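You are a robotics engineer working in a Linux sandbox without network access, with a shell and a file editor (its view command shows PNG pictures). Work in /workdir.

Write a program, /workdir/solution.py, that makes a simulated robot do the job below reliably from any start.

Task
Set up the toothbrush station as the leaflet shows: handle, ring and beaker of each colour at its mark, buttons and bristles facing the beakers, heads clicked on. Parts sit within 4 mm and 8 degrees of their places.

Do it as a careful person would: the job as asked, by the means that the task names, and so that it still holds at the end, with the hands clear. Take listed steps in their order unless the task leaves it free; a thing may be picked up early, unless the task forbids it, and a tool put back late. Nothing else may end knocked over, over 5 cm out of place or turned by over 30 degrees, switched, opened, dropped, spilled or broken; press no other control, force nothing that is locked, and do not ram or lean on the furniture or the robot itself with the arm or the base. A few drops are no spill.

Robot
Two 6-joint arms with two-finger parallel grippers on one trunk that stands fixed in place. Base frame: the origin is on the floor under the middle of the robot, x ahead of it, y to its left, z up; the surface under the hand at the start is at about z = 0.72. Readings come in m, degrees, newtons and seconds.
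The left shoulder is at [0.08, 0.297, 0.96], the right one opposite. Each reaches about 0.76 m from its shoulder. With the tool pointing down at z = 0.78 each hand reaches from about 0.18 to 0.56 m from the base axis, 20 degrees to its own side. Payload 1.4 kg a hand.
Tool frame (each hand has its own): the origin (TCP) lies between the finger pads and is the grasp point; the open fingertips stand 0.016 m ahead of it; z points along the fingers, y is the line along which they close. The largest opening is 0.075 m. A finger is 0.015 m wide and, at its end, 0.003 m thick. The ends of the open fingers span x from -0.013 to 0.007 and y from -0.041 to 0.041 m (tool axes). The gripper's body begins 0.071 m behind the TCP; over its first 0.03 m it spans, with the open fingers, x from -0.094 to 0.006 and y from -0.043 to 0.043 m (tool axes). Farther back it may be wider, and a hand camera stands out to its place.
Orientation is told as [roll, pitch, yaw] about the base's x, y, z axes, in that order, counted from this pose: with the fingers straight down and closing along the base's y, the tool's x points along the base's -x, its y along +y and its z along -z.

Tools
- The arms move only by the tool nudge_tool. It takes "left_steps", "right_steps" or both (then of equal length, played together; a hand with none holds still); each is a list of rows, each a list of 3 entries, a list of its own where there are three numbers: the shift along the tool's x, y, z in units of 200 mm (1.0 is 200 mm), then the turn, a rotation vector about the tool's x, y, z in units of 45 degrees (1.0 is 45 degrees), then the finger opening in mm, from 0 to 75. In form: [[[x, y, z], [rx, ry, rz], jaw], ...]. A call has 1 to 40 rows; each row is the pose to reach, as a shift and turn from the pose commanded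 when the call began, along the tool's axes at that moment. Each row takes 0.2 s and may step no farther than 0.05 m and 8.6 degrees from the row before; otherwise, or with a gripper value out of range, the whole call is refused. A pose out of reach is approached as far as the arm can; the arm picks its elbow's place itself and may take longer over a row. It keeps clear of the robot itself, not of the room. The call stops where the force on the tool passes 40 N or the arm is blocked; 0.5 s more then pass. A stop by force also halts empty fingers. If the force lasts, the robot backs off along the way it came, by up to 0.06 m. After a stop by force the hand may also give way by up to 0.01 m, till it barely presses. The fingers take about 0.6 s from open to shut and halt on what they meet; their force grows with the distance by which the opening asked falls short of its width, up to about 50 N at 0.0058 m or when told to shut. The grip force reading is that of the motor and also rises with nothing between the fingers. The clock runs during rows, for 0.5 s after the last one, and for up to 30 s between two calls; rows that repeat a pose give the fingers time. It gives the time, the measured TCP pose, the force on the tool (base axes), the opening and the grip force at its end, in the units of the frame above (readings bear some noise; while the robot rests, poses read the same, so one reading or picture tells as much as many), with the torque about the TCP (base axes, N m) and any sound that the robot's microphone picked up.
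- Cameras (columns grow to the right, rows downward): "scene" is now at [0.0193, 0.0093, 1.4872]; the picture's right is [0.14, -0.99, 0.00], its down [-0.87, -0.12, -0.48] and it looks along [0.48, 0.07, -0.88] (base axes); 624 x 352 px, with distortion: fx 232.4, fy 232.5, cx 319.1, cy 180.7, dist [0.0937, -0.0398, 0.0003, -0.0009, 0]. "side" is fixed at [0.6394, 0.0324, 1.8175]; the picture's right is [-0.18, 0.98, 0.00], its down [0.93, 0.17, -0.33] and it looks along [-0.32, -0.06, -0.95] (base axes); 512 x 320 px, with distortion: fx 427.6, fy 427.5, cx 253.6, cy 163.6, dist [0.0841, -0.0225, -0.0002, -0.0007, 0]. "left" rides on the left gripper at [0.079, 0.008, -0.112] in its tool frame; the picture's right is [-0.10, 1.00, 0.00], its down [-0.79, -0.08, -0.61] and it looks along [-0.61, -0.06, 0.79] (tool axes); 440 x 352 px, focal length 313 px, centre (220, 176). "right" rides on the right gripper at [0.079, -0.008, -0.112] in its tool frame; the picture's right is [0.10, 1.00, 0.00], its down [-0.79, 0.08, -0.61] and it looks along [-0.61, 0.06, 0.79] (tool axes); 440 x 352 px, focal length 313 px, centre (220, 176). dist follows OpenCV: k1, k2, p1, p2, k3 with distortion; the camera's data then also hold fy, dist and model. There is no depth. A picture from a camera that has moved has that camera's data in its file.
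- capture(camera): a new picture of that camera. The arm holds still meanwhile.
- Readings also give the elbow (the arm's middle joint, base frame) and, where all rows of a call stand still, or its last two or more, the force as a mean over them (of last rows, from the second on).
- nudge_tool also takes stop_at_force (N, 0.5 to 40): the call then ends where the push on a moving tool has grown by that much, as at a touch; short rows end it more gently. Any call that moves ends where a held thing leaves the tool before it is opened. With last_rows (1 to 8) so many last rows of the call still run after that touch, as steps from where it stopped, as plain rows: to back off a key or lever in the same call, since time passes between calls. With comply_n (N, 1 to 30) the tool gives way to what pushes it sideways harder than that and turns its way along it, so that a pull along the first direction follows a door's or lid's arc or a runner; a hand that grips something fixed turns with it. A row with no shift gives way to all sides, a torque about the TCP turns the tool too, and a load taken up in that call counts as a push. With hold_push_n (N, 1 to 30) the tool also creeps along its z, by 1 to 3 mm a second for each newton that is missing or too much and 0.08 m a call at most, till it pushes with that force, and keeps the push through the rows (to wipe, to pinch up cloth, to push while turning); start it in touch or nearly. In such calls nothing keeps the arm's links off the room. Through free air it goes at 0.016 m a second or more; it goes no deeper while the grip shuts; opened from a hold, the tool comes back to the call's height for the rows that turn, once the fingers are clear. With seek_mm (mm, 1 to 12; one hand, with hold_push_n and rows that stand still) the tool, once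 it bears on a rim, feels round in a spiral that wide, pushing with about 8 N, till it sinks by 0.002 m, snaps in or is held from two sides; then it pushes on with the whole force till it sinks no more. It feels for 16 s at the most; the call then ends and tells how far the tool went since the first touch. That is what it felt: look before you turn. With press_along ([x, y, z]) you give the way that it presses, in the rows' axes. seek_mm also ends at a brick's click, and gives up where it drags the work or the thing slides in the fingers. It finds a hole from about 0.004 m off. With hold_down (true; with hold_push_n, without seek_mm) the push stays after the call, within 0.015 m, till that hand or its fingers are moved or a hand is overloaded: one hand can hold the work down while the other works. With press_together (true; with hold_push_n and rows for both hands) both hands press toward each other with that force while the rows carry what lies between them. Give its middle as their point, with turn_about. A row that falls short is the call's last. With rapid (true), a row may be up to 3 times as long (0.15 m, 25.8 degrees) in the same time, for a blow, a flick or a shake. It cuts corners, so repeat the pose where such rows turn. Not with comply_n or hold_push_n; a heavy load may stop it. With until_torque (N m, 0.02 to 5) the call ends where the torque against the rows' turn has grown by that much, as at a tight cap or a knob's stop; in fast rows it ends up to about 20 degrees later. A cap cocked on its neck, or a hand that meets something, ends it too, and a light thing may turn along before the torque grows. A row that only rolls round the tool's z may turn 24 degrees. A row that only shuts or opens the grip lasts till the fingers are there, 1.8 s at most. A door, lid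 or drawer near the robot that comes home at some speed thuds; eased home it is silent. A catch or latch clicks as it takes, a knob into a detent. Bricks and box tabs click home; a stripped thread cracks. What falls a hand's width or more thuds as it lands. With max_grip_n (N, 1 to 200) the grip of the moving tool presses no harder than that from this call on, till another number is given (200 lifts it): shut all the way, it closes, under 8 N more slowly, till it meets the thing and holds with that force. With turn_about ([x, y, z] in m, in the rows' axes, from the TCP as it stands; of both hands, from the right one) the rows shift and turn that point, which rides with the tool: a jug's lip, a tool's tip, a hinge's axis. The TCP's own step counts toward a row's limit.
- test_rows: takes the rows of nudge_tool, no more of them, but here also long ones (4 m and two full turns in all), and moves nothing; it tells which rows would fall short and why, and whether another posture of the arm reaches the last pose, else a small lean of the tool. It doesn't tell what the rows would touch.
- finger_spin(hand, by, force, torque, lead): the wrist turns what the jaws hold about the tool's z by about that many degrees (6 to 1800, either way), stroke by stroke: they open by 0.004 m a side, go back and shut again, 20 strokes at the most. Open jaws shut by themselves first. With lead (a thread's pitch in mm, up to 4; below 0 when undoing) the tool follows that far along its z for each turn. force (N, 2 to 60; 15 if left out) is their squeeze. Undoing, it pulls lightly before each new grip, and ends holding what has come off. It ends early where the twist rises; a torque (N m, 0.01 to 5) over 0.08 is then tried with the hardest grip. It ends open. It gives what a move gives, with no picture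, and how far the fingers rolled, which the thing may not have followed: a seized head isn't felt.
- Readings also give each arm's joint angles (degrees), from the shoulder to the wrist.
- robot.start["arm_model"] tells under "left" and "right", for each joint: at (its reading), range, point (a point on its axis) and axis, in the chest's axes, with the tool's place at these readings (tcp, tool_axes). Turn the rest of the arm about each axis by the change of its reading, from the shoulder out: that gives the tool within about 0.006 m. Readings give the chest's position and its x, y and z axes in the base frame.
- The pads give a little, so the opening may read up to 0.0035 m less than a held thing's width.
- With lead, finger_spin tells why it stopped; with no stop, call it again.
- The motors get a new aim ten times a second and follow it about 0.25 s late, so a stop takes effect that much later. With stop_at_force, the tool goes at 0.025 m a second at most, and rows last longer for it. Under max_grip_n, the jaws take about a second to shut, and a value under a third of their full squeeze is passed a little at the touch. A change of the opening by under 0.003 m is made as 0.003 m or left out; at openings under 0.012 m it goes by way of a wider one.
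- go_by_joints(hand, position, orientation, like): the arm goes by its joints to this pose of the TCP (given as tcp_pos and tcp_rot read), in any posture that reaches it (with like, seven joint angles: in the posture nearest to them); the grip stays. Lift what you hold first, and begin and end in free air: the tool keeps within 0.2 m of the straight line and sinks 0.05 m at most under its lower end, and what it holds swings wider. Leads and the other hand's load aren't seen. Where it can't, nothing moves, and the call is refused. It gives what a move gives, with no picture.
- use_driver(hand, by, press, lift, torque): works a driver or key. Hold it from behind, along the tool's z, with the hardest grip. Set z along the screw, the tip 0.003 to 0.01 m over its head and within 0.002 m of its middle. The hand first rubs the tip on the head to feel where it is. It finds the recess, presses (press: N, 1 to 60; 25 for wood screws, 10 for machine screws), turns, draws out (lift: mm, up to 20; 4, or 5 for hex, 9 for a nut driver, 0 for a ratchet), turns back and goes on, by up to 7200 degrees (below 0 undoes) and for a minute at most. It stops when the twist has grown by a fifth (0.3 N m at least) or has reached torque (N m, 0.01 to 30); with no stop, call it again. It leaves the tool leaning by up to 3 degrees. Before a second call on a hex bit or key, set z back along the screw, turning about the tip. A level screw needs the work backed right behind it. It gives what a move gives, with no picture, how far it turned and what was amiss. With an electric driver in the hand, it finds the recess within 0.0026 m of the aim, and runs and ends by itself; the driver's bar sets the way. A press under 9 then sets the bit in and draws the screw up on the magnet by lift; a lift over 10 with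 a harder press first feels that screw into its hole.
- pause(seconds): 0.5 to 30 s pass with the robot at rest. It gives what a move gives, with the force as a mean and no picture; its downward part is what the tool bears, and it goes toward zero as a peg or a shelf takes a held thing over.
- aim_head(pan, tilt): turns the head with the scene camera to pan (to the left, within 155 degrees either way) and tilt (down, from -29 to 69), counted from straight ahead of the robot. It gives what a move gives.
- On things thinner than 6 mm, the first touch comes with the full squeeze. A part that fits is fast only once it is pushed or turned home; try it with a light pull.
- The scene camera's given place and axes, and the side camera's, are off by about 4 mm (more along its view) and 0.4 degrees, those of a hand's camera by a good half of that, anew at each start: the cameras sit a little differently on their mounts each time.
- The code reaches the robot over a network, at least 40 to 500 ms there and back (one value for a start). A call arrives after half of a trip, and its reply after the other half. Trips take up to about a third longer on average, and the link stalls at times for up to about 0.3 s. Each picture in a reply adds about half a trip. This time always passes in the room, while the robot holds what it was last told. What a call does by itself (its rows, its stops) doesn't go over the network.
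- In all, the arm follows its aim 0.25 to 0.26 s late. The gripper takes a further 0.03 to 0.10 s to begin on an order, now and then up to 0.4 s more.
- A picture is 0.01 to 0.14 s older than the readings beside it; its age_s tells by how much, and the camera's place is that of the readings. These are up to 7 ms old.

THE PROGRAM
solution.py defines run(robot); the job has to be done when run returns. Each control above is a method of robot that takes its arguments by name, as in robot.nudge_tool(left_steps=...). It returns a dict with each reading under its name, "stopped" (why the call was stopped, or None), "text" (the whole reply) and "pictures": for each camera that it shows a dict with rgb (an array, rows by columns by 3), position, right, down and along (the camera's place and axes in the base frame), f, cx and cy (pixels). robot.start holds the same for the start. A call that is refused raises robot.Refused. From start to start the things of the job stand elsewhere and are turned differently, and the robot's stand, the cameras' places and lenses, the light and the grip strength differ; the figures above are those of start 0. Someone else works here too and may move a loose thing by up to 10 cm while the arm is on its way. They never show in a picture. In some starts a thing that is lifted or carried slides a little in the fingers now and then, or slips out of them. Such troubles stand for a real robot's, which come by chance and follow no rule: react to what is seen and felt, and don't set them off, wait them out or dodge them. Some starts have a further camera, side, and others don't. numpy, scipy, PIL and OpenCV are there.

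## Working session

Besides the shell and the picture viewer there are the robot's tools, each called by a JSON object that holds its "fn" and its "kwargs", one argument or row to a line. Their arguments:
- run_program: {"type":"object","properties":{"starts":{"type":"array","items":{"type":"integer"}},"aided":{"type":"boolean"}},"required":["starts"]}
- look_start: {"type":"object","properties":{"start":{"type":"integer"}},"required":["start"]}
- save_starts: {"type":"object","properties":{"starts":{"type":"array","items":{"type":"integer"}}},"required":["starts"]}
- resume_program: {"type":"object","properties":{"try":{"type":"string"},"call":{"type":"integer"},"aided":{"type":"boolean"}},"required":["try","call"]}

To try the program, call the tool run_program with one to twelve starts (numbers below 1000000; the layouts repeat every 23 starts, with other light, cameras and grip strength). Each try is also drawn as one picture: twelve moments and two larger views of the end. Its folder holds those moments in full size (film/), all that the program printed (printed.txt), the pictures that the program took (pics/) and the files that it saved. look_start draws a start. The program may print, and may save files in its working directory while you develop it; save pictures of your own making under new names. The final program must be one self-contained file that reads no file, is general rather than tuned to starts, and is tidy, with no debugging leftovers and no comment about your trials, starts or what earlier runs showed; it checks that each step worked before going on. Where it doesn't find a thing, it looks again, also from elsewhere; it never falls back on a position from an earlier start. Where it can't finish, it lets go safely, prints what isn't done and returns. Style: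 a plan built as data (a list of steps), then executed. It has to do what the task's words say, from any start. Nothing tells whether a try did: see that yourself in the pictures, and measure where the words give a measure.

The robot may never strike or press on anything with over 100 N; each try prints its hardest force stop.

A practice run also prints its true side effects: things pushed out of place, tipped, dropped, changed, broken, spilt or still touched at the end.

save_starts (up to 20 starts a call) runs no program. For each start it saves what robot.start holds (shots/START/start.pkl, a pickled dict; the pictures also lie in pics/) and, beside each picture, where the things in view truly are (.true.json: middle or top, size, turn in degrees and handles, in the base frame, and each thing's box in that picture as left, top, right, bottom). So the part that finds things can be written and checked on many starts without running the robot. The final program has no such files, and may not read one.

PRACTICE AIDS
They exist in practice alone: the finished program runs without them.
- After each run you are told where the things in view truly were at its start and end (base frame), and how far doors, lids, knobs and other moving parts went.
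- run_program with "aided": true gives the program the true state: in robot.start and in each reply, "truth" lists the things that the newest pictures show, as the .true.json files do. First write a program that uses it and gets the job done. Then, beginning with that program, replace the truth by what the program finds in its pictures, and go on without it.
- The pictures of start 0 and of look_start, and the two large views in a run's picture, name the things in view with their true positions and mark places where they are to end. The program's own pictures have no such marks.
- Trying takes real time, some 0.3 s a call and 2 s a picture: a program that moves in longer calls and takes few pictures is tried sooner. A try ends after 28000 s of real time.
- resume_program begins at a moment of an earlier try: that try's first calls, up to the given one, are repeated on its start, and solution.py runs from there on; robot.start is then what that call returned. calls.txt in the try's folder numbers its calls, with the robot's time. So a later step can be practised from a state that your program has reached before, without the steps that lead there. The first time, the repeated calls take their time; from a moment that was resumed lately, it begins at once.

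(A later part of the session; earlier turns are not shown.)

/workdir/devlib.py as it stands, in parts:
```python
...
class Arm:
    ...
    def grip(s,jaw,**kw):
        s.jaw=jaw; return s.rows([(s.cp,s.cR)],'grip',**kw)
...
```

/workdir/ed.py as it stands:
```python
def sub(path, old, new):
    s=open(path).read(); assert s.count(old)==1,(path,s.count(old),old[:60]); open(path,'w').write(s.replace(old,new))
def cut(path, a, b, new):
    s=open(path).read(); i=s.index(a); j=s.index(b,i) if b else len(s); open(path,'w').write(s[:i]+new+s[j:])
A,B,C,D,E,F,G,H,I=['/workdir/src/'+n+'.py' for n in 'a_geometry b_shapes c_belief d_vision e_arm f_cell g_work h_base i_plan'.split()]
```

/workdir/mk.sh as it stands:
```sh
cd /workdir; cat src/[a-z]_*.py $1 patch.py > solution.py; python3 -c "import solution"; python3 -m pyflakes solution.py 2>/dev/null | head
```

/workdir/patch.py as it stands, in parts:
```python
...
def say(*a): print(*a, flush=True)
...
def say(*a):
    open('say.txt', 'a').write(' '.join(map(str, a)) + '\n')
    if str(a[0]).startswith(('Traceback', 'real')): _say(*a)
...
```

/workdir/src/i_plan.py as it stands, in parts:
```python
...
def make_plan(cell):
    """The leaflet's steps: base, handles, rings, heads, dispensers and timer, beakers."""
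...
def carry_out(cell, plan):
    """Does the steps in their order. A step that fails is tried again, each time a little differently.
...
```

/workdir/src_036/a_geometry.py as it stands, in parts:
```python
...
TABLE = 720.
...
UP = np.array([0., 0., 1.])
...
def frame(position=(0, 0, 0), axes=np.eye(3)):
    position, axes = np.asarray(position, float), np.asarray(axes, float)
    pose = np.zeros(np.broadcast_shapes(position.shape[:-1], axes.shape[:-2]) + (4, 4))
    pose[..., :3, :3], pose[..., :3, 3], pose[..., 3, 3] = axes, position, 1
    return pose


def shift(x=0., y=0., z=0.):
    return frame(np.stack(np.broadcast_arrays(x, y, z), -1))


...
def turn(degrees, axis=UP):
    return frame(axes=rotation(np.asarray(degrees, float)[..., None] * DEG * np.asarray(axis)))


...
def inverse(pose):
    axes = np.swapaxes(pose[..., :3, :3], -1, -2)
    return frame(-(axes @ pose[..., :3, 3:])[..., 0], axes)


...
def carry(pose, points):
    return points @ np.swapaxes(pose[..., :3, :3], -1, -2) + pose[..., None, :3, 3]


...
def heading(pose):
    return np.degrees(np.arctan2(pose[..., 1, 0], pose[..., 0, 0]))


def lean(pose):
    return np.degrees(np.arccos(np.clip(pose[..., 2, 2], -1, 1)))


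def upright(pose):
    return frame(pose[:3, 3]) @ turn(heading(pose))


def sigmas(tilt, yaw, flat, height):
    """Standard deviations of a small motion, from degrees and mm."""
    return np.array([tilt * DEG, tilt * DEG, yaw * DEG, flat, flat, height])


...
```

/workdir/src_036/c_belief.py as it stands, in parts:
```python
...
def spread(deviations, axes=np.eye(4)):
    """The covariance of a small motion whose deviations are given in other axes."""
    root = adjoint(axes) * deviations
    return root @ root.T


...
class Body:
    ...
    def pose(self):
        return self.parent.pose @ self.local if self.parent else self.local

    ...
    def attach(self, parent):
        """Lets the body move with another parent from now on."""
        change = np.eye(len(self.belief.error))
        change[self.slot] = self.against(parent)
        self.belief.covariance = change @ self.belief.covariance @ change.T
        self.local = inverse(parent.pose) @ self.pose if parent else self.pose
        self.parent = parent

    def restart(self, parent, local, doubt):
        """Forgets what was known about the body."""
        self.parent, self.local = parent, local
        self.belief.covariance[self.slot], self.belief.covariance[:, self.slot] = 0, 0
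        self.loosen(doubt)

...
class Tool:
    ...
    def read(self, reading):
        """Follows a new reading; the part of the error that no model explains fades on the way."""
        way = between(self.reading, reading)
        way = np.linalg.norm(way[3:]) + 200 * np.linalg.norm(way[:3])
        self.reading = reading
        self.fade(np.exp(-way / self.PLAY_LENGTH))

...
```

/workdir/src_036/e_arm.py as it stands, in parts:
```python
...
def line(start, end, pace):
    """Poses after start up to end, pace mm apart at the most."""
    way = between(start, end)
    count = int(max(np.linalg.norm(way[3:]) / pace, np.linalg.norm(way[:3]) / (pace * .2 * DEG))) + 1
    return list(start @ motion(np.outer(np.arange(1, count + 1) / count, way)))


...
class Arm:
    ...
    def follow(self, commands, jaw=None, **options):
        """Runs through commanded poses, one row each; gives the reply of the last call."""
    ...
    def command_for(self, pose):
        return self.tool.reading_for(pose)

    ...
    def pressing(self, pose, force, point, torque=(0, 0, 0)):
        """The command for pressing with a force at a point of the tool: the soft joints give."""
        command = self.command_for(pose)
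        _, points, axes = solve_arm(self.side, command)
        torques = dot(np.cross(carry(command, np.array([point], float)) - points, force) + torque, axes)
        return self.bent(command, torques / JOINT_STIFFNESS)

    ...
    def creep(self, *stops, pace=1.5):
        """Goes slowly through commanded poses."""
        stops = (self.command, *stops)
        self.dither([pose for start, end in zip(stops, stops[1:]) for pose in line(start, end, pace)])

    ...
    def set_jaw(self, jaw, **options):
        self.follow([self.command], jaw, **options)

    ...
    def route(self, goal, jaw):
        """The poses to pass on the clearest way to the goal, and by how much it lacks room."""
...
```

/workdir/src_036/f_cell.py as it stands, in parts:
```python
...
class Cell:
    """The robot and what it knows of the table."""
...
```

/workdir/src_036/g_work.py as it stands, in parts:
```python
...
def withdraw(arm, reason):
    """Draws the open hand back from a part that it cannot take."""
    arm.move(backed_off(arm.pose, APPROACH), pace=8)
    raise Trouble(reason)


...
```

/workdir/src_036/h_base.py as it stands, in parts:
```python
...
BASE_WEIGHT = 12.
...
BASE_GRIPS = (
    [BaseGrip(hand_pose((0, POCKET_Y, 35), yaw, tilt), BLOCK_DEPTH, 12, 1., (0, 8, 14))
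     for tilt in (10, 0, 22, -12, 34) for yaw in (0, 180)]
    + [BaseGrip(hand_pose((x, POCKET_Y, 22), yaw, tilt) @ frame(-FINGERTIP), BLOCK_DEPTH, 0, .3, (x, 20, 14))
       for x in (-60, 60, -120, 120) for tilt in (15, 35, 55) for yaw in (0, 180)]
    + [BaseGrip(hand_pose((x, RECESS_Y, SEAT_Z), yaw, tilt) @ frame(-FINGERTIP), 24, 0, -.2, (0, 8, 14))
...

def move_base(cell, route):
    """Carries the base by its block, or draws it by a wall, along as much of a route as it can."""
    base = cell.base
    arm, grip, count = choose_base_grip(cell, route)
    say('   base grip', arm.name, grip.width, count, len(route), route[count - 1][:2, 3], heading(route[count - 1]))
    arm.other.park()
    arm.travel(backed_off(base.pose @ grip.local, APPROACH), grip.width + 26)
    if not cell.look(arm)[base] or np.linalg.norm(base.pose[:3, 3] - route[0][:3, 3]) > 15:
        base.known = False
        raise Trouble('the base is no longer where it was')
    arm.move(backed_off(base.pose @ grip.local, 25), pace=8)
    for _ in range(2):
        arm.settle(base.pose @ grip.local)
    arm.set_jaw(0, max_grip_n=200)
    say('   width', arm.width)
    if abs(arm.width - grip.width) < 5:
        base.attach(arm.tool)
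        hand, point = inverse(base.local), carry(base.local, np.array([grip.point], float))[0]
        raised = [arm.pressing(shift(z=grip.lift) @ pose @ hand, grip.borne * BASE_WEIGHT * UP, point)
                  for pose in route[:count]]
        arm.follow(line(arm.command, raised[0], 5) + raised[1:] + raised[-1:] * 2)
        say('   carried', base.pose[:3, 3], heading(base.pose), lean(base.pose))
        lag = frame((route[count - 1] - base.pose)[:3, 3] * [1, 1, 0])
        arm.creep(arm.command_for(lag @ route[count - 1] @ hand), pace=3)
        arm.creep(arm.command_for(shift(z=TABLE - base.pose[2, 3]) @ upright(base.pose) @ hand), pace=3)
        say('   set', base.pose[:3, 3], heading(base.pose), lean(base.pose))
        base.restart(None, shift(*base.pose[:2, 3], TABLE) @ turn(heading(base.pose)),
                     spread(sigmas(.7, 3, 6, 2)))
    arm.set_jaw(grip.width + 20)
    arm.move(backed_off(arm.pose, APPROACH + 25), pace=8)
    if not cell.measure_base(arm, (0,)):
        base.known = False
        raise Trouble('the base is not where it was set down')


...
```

View /workdir/v/a.png

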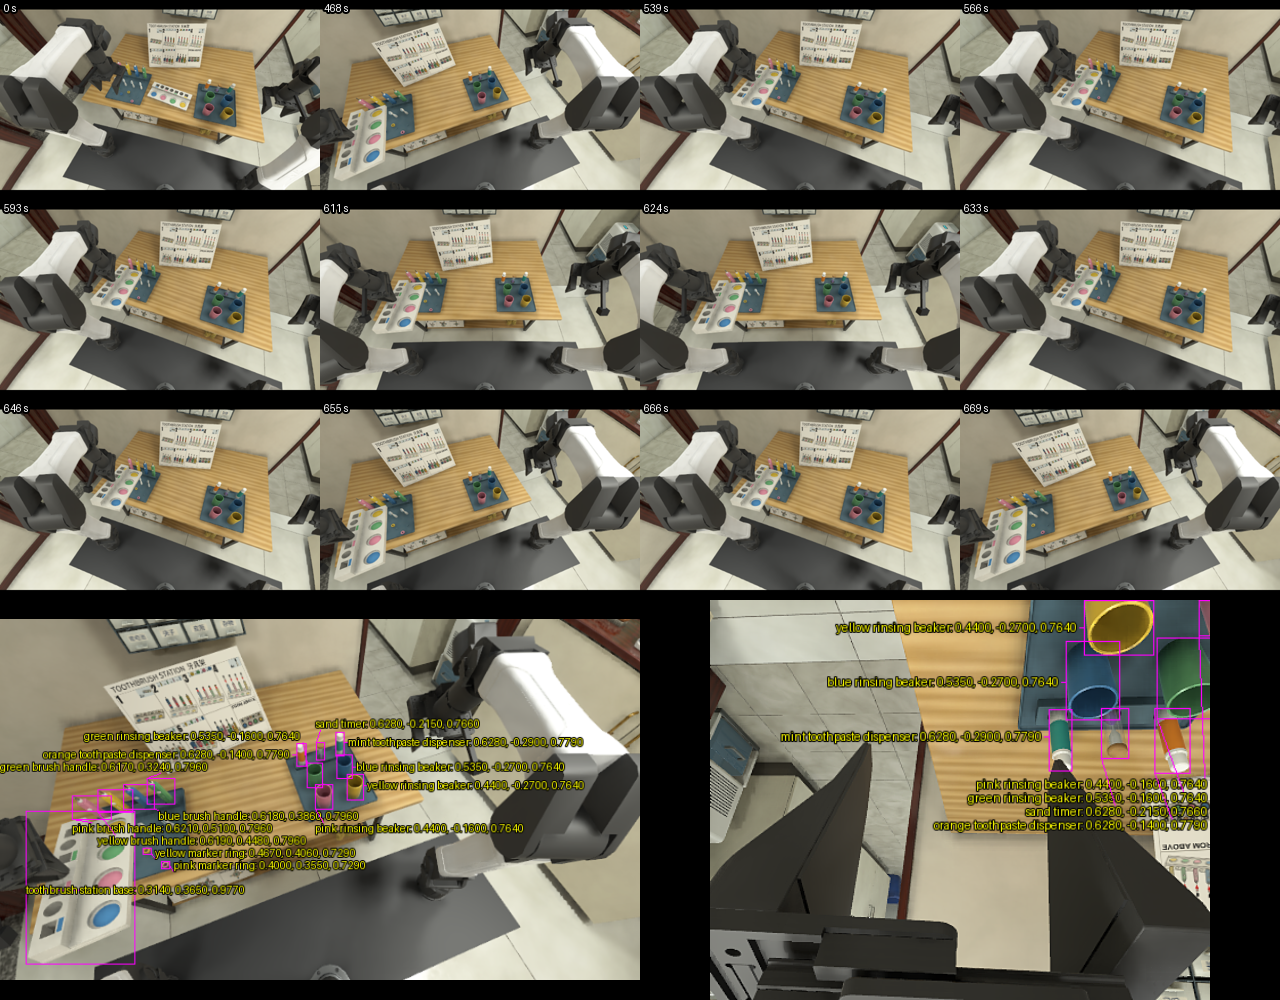

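```bash
cd /workdir && python3 - <<'E'
from ed import *
s = open(H).read()
a, b = s.index("    if abs(arm.width - grip.width) < 5:"), s.index("    arm.set_jaw(grip.width + 20)")
s = s[:a] + '''    if abs(arm.width - grip.width) < 5:
        try:
            lead_base(arm, base, grip, route[:count])
        except Trouble as slip:
            withdraw(arm, str(slip))
''' + s[b:]
s = s.replace('''def move_base(cell, route):
    """Carries the base by its block, or draws it by a wall, along as much of a route as it can."""
''', '''def lead_base(arm, base, grip, route):
    """Leads the gripped base along a route, and sets it down at the end."""
    base.attach(arm.tool)
    arm.held, arm.grasp = base, grip
    hand, point = inverse(base.local), carry(base.local, np.array([grip.point], float))[0]
    raised = [arm.pressing(shift(z=grip.lift) @ pose @ hand, grip.borne * BASE_WEIGHT * UP, point) for pose in route]
    arm.follow(line(arm.command, raised[0], 5) + raised[1:] + raised[-1:] * 2)
    say('   carried', base.pose[:3, 3], heading(base.pose), lean(base.pose), arm.width)
    lag = frame((route[-1] - base.pose)[:3, 3] * [1, 1, 0])
    arm.creep(arm.command_for(lag @ route[-1] @ hand), pace=3)
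    arm.creep(arm.command_for(shift(z=TABLE - base.pose[2, 3]) @ upright(base.pose) @ hand), pace=3)
    say('   set', base.pose[:3, 3], heading(base.pose), lean(base.pose))
    arm.held = None
    base.restart(None, shift(*base.pose[:2, 3], TABLE) @ turn(heading(base.pose)), spread(sigmas(.7, 3, 6, 2)))


def move_base(cell, route):
    """Carries the base by its block, or draws it by a wall, along as much of a route as it can."""
''')
s = s.replace("say('   base grip', arm.name, grip.width, count", "say('   base grip', arm.name, grip.width, [k for k, g in enumerate(BASE_GRIPS) if g is grip], count")
open(H, 'w').write(s)
E
cat > exp38.py <<'E'
def run(robot):
    cell = Cell(robot)
    carry_out(cell, make_plan(cell)[:3])
E
sh mk.sh exp38.py; grep -h -A4 "base grip" runs/02[3-8]*/say.txt runs/037*/say.txt | grep -E "carried" | awk '{print $NF}' | sort -n | awk '{printf "%.1f ",$1}'; echo; grep -h "base grip" runs/037*/say.txt runs/028*/say.txt | cut -c1-60; sed -n '/set in the blue ring/,/set in the pink ring/p' runs/037_start317/say.txt | grep -vE "vantage" | cut -c1-150 | head -90
```

```text
0.1 0.2 0.2 0.2 0.2 0.3 0.3 0.3 0.3 0.3 0.3 0.4 0.4 0.4 0.4 0.4 0.5 0.5 0.5 0.6 0.6 0.6 0.7 0.7 0.7 0.8 0.9 0.9 1.0 1.0 1.0 1.0 1.1 1.1 1.2 1.2 1.2 1.4 1.5 4.8 6.0 6.2 7.2 7.9 
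   base grip left 44.0 53 53 [460.  50.] -90.00000000000001
   base grip right 44.0 28 28 [350. -80.] -89.99999999999999
   base grip left 24 14 14 [460.  50.] -90.00000000000001
   base grip left 44.0 42 61 [479.    9.1] -145.953830275905
   base grip right 44.0 20 20 [460.  10.] -89.99999999999999
   base grip left 44.0 10 10 [460. 110.] -90.00000000000001
   base grip left 44.0 10 10 [460. 100.] -90.00000000000001
   base grip right 44.0 30 30 [390. 100.] -89.99999999999999
   base grip right 44.0 9 9 [450.   0.] -89.99999999999999
   base grip left 44.0 51 51 [410. -30.] -89.99999999999999
   base grip right 44.0 10 10 [380. -50.] -89.99999999999999
   base grip right 44.0 8 8 [460.  10.] -89.99999999999999
   base grip right 44.0 12 12 [380. -10.] -89.99999999999999
   base grip left 44.0 18 18 [380. -50.] -89.99999999999999
   base grip right 44.0 55 58 [404.4 -40.9] -81.326897054079
   base grip left 44.0 5 5 [400. -40.] -89.99999999999999
   base grip left 24 18 18 [460. 100.] -89.99999999999999
   base grip left 44.0 20 20 [400. -40.] -90.00000000000001
   base grip left 44.0 38 38 [400. -40.] -89.99999999999999
   base grip left 44.0 8 8 [420.  50.] -89.99999999999999
   base grip right 44.0 54 54 [400. -40.] -90.00000000000001
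== set in the blue ring 0 420s
 #180 v62 L: base n165 0.94 x0 d0.5; left tray n233 0.99 x0 d0.2
   draw out -89.9571393996792 22.0 [-9.9  9.9  0. ]
 #183 v63 L: base n130 0.73 x1 d1.3; left tray n169 0.98 x9 d1.8; blue ring n36 0.97 x5 d3.5
   felt 4.9 lag 9.3
 #189 v64 L: base n129 0.76 x2 d1.8; blue ring n40 0.90 x3 d1.0
   drawn [ 1.  -0.8  1. ] [0.8 0.5 1.3]
   drawn [-8.3 10.  -0.1] [ 0.5 -1.1 -0.8]
 #200 v65 L: base n148 0.76 x0 d0.4; blue ring MISS n34 0.29 x0/n35 0.26 x1 d6.4
! set in the blue ring the blue ring did not come along #200
== set in the blue ring 1 481s
 #202 v66 L: 
 #204 v67 L: base n230 0.95 x1 d1.3
 #206 v68 L: base n135 0.83 x1 d1.3
 #208 v69 L: 
 #210 v70 L: base n206 0.80 x1 d0.7
 #212 v71 L: 
 #214 v72 L: 
 #216 v73 L: base n249 0.69 x0/n249 0.71 x0 d0.4
 #218 v74 L: base n160 0.86 x2 d1.7
 #220 v75 L: 
 #222 v76 L: base n315 0.80 x1 d0.9
 #224 v77 L: 
 #226 v78 L: base n309 0.88 x0 d0.3
! set in the blue ring the blue ring is not to be seen #226
== set in the blue ring 2 536s
 #228 v79 L: 
 #230 v80 L: base n318 0.97 x1 d0.7
 #232 v81 L: base n167 0.78 x1 d0.9
    found blue ring [214.4 274.3 723.8] -88 err [-4.6 -0.7  3.8]
 #234 v82 L: base n194 0.92 x0 d0.5; left tray n211 0.99 x4 d1.5
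   draw out -87.82100788310508 14.0 [-3.6 13.5  0. ]
 #237 v83 L: left tray n124 0.91 x0 d0.5; blue ring n36 0.86 x5 d4.2
   felt 1.0 lag 5.5
 #243 v84 L: blue ring n42 0.86 x0 d0.1
   drawn [ 0.  -0.4  2.7] [-0.5  0.1  8. ]
   drawn [0.8 8.6 2. ] [ 0.1 -2.   3.7]
   drawn [ 1.  13.8  2. ] [ 0.3 -2.   3.9]
 #254 v85 L: blue ring n35 0.29 x1/n35 0.80 x1 d6.0
! set in the blue ring there is no clear grasp of the blue ring #254
== set in the pink ring 0 605s
== set in the blue ring 3 898s
 #397 v138 L: base n185 0.92 x1 d1.3; left tray n221 0.98 x1 d0.9
   draw out 271.1393116820159 14.0 [-7.  12.1  0. ]
 #401 v139 L: left tray n142 0.99 x1 d0.7; blue ring n36 0.83 x0 d0.2
   felt 0.8 lag 5.3
 #407 v140 L: blue ring n42 0.88 x0 d0.2
   drawn [ 0.2 -0.2  2.7] [0.1 0.9 7.4]
   drawn [-3.7 10.8  1.8] [ 0.1 -1.1  2.1]
 #416 v141 L: blue ring n34 0.82 x2 d7.7
! set in the blue ring there is no clear grasp of the blue ring #416
== set in the blue ring 4 959s
 #418 v142 L: left tray n168 1.00 x3 d1.7
   draw out 88.74103907725205 14.0 [-3.6 13.5  0. ]
 #421 v143 L: left tray n161 0.98 x2 d1.2; blue ring n36 1.00 x0 d1.0
   felt 0.9 lag 5.3
 #427 v144 L: blue ring n42 1.00 x1 d0.9
   drawn [0.1 0.1 2.8] [-0.6 -0.7  8.2]
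   drawn [0.1 6.6 2.7] [ 0.7 -1.4  6.1]
   drawn [ 0.3 10.8  2.9] [ 0.7 -1.3  5.1]
   drawn [ 0.1 18.9  2.6] [-0.5 -3.6  8.4]
 #438 v145 L: blue ring n35 1.00 x1 d6.3
! set in the blue ring there is no clear grasp of the blue ring #438
== set in the green ring 3 1022s
 #440 v146 L: base n217 0.83 x1 d1.2
    found green ring [342.  323.4 723.6] -89 err [-2.   0.4 -1.4]
 #442 v147 L: base n184 0.92 x1 d1.2; left tray n222 0.99 x1 d0.7
   grasp 3 44 419.1644301217513 -330.0
 #444 v148 L: left tray n199 0.45 x1/n193 0.84 x1 d6.9; green ring n33 1.00 x1 d2.1
   felt 0.7 lag 5.2
 #450 v149 L: green ring n39 1.00 x1 d0.7
   miss [-0.2 -0.2 -0.6] width 16.8 18.2
   lifted lag 0.5
 #456 v150 L: green ring n29 0.76 x0 d0.4
 #458 v151 R: base n186 0.96 x0 d0.4; blue handle n37 0.73 x0 d0.1; pink handle n37 0.89 x0 d0.2; green handle n73 0.88 x0 d0.2; yellow handle n53 0.7
 #460 v152 L: blue handle n21 1.00 x0 d0.5; pink handle n76 0.89 x1 d0.6; green handle n99 0.92 x1 d0.5; yellow handle n85 0.87 x1 d0.3; green ring n2
 #461 v153 R: base n188 0.96 x0 d0.1; blue handle n38 0.63 x0/n38 0.63 x0 d0.3; pink handle n37 0.92 x0 d0.1; green handle n73 0.89 x0 d0.1; yellow ha
 #463 v154 R: base n274 0.91 x0 d0.5; blue handle n24 0.96 x0 d0.2; pink handle n38 0.95 x0 d0.2; green handle n57 0.96 x0 d0.1; yellow handle n52 0.9
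 #465 v155 L: blue handle n20 1.00 x0 d0.1; pink handle n77 0.90 x0 d0.2; green handle n98 0.94 x0 d0.1; yellow handle n87 0.89 x0 d0.2; green ring n3
 #466 v156 R: base n273 0.92 x0 d0.2; blue handle n24 0.88 x0 d0.1; pink handle n38 0.95 x0 d0.1; green handle n57 0.93 x0 d0.1; yellow handle n53 0.9
 #469 v157 L: pink handle n40 0.78 x0 d0.3; green handle n78 0.92 x0 d0.3; yellow handle n73 0.85 x1 d0.4; green ring n30 0.87 x0 d0.1
 #471 v158 R: base n270 0.90 x0 d0.1; blue handle n44 0.77 x0 d0.1; pink handle n41 0.98 x0 d0.2; green handle n57 0.96 x0 d0.1; yellow handle n52 0.9
   above [ 0.3  0.4 30.6] rot [ 0.1 -0.1 29.9]
   peck [0. 0.] -> [ 0.7 -0.5 21.2] [-0.2  0.9 -0.4]
 #475 v159 R: base n270 0.90 x0 d0.2; blue handle n31 0.84 x0 d0.0; pink handle n37 1.00 x0 d0.2; green handle n54 0.96 x0 d0.1; yellow handle n51 0.9
   above [ 0.1  0.2 11.7] rot [ 0.2  0.1 29.9]
   peck [0. 0.] -> [0.  0.4 2.9] [-0.4  0.1 -0.1]
   push 2 [-0.1 -0.3 -1. ] [-0.2  0.  29.8] [-0.3  0.5  2.1]
 #482 v160 R: base n268 0.91 x1 d0.5; blue handle n23 0.96 x0 d0.1; pink handle n32 1.00 x0 d0.1; green handle n49 1.00 x0 d0.1; yellow handle n50 0.9
 #483 v161 L: pink handle n85 0.85 x1 d0.6; green handle n92 0.96 x0 d0.2; yellow handle n97 0.89 x0 d0.1
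```

```bash
cd /workdir && ls && cat mk.sh && wc -l src/*.py && cat exp38.py
```

```text
anakin.py
anastep.py
calls.py
dev.py
devlib.py
e1.py
e2.py
e3.py
ed.py
exp1.py
exp2.py
exp3.py
exp30.py
exp33.py
exp34.py
exp35.py
exp36.py
exp38.py
exp4.py
exp5.py
exp6.py
exp7.py
fails.py
finger.pkl
fitbase.py
heads.py
joint.py
kin.py
layouts.pkl
lefts.py
mk.sh
o0.txt
o1.txt
patch.py
pecks.py
pics
raw.py
rings.py
runs
s.sh
sec.sh
self.pkl
short.pkl
shots
showlog.py
sim.py
solution.py
src
src_021
src_023
src_027b
src_036
start0
t1.py
t10.py
t11.py
t12.py
t13.py
t14.py
t15.py
t16.py
t17.py
t18.py
t19.py
t2.py
t20.py
t21.py
t22.py
t23.py
t24.py
t25.py
t26.py
t27.py
t28.py
t29.py
t3.py
t30.py
t31.py
t32.py
t33.py
t34.py
t35.py
t36.py
t37.py
t38.py
t39.py
t4.py
t40.py
t41.py
t42.py
t43.py
t5.py
t50.py
t51.py
t52.py
t53.py
t54.py
t55.py
t6.py
t7.py
t8.py
t9.py
two.py
v
view.py
cd /workdir; cat src/[a-z]_*.py $1 patch.py > solution.py; python3 -c "import solution"; python3 -m pyflakes solution.py 2>/dev/null | head
   172 src/a_geometry.py
   187 src/b_shapes.py
   162 src/c_belief.py
   329 src/d_vision.py
   313 src/e_arm.py
   278 src/f_cell.py
   514 src/g_work.py
   145 src/h_base.py
   141 src/i_plan.py
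  2241 total
def run(robot):
    cell = Cell(robot)
    carry_out(cell, make_plan(cell)[:3])
```

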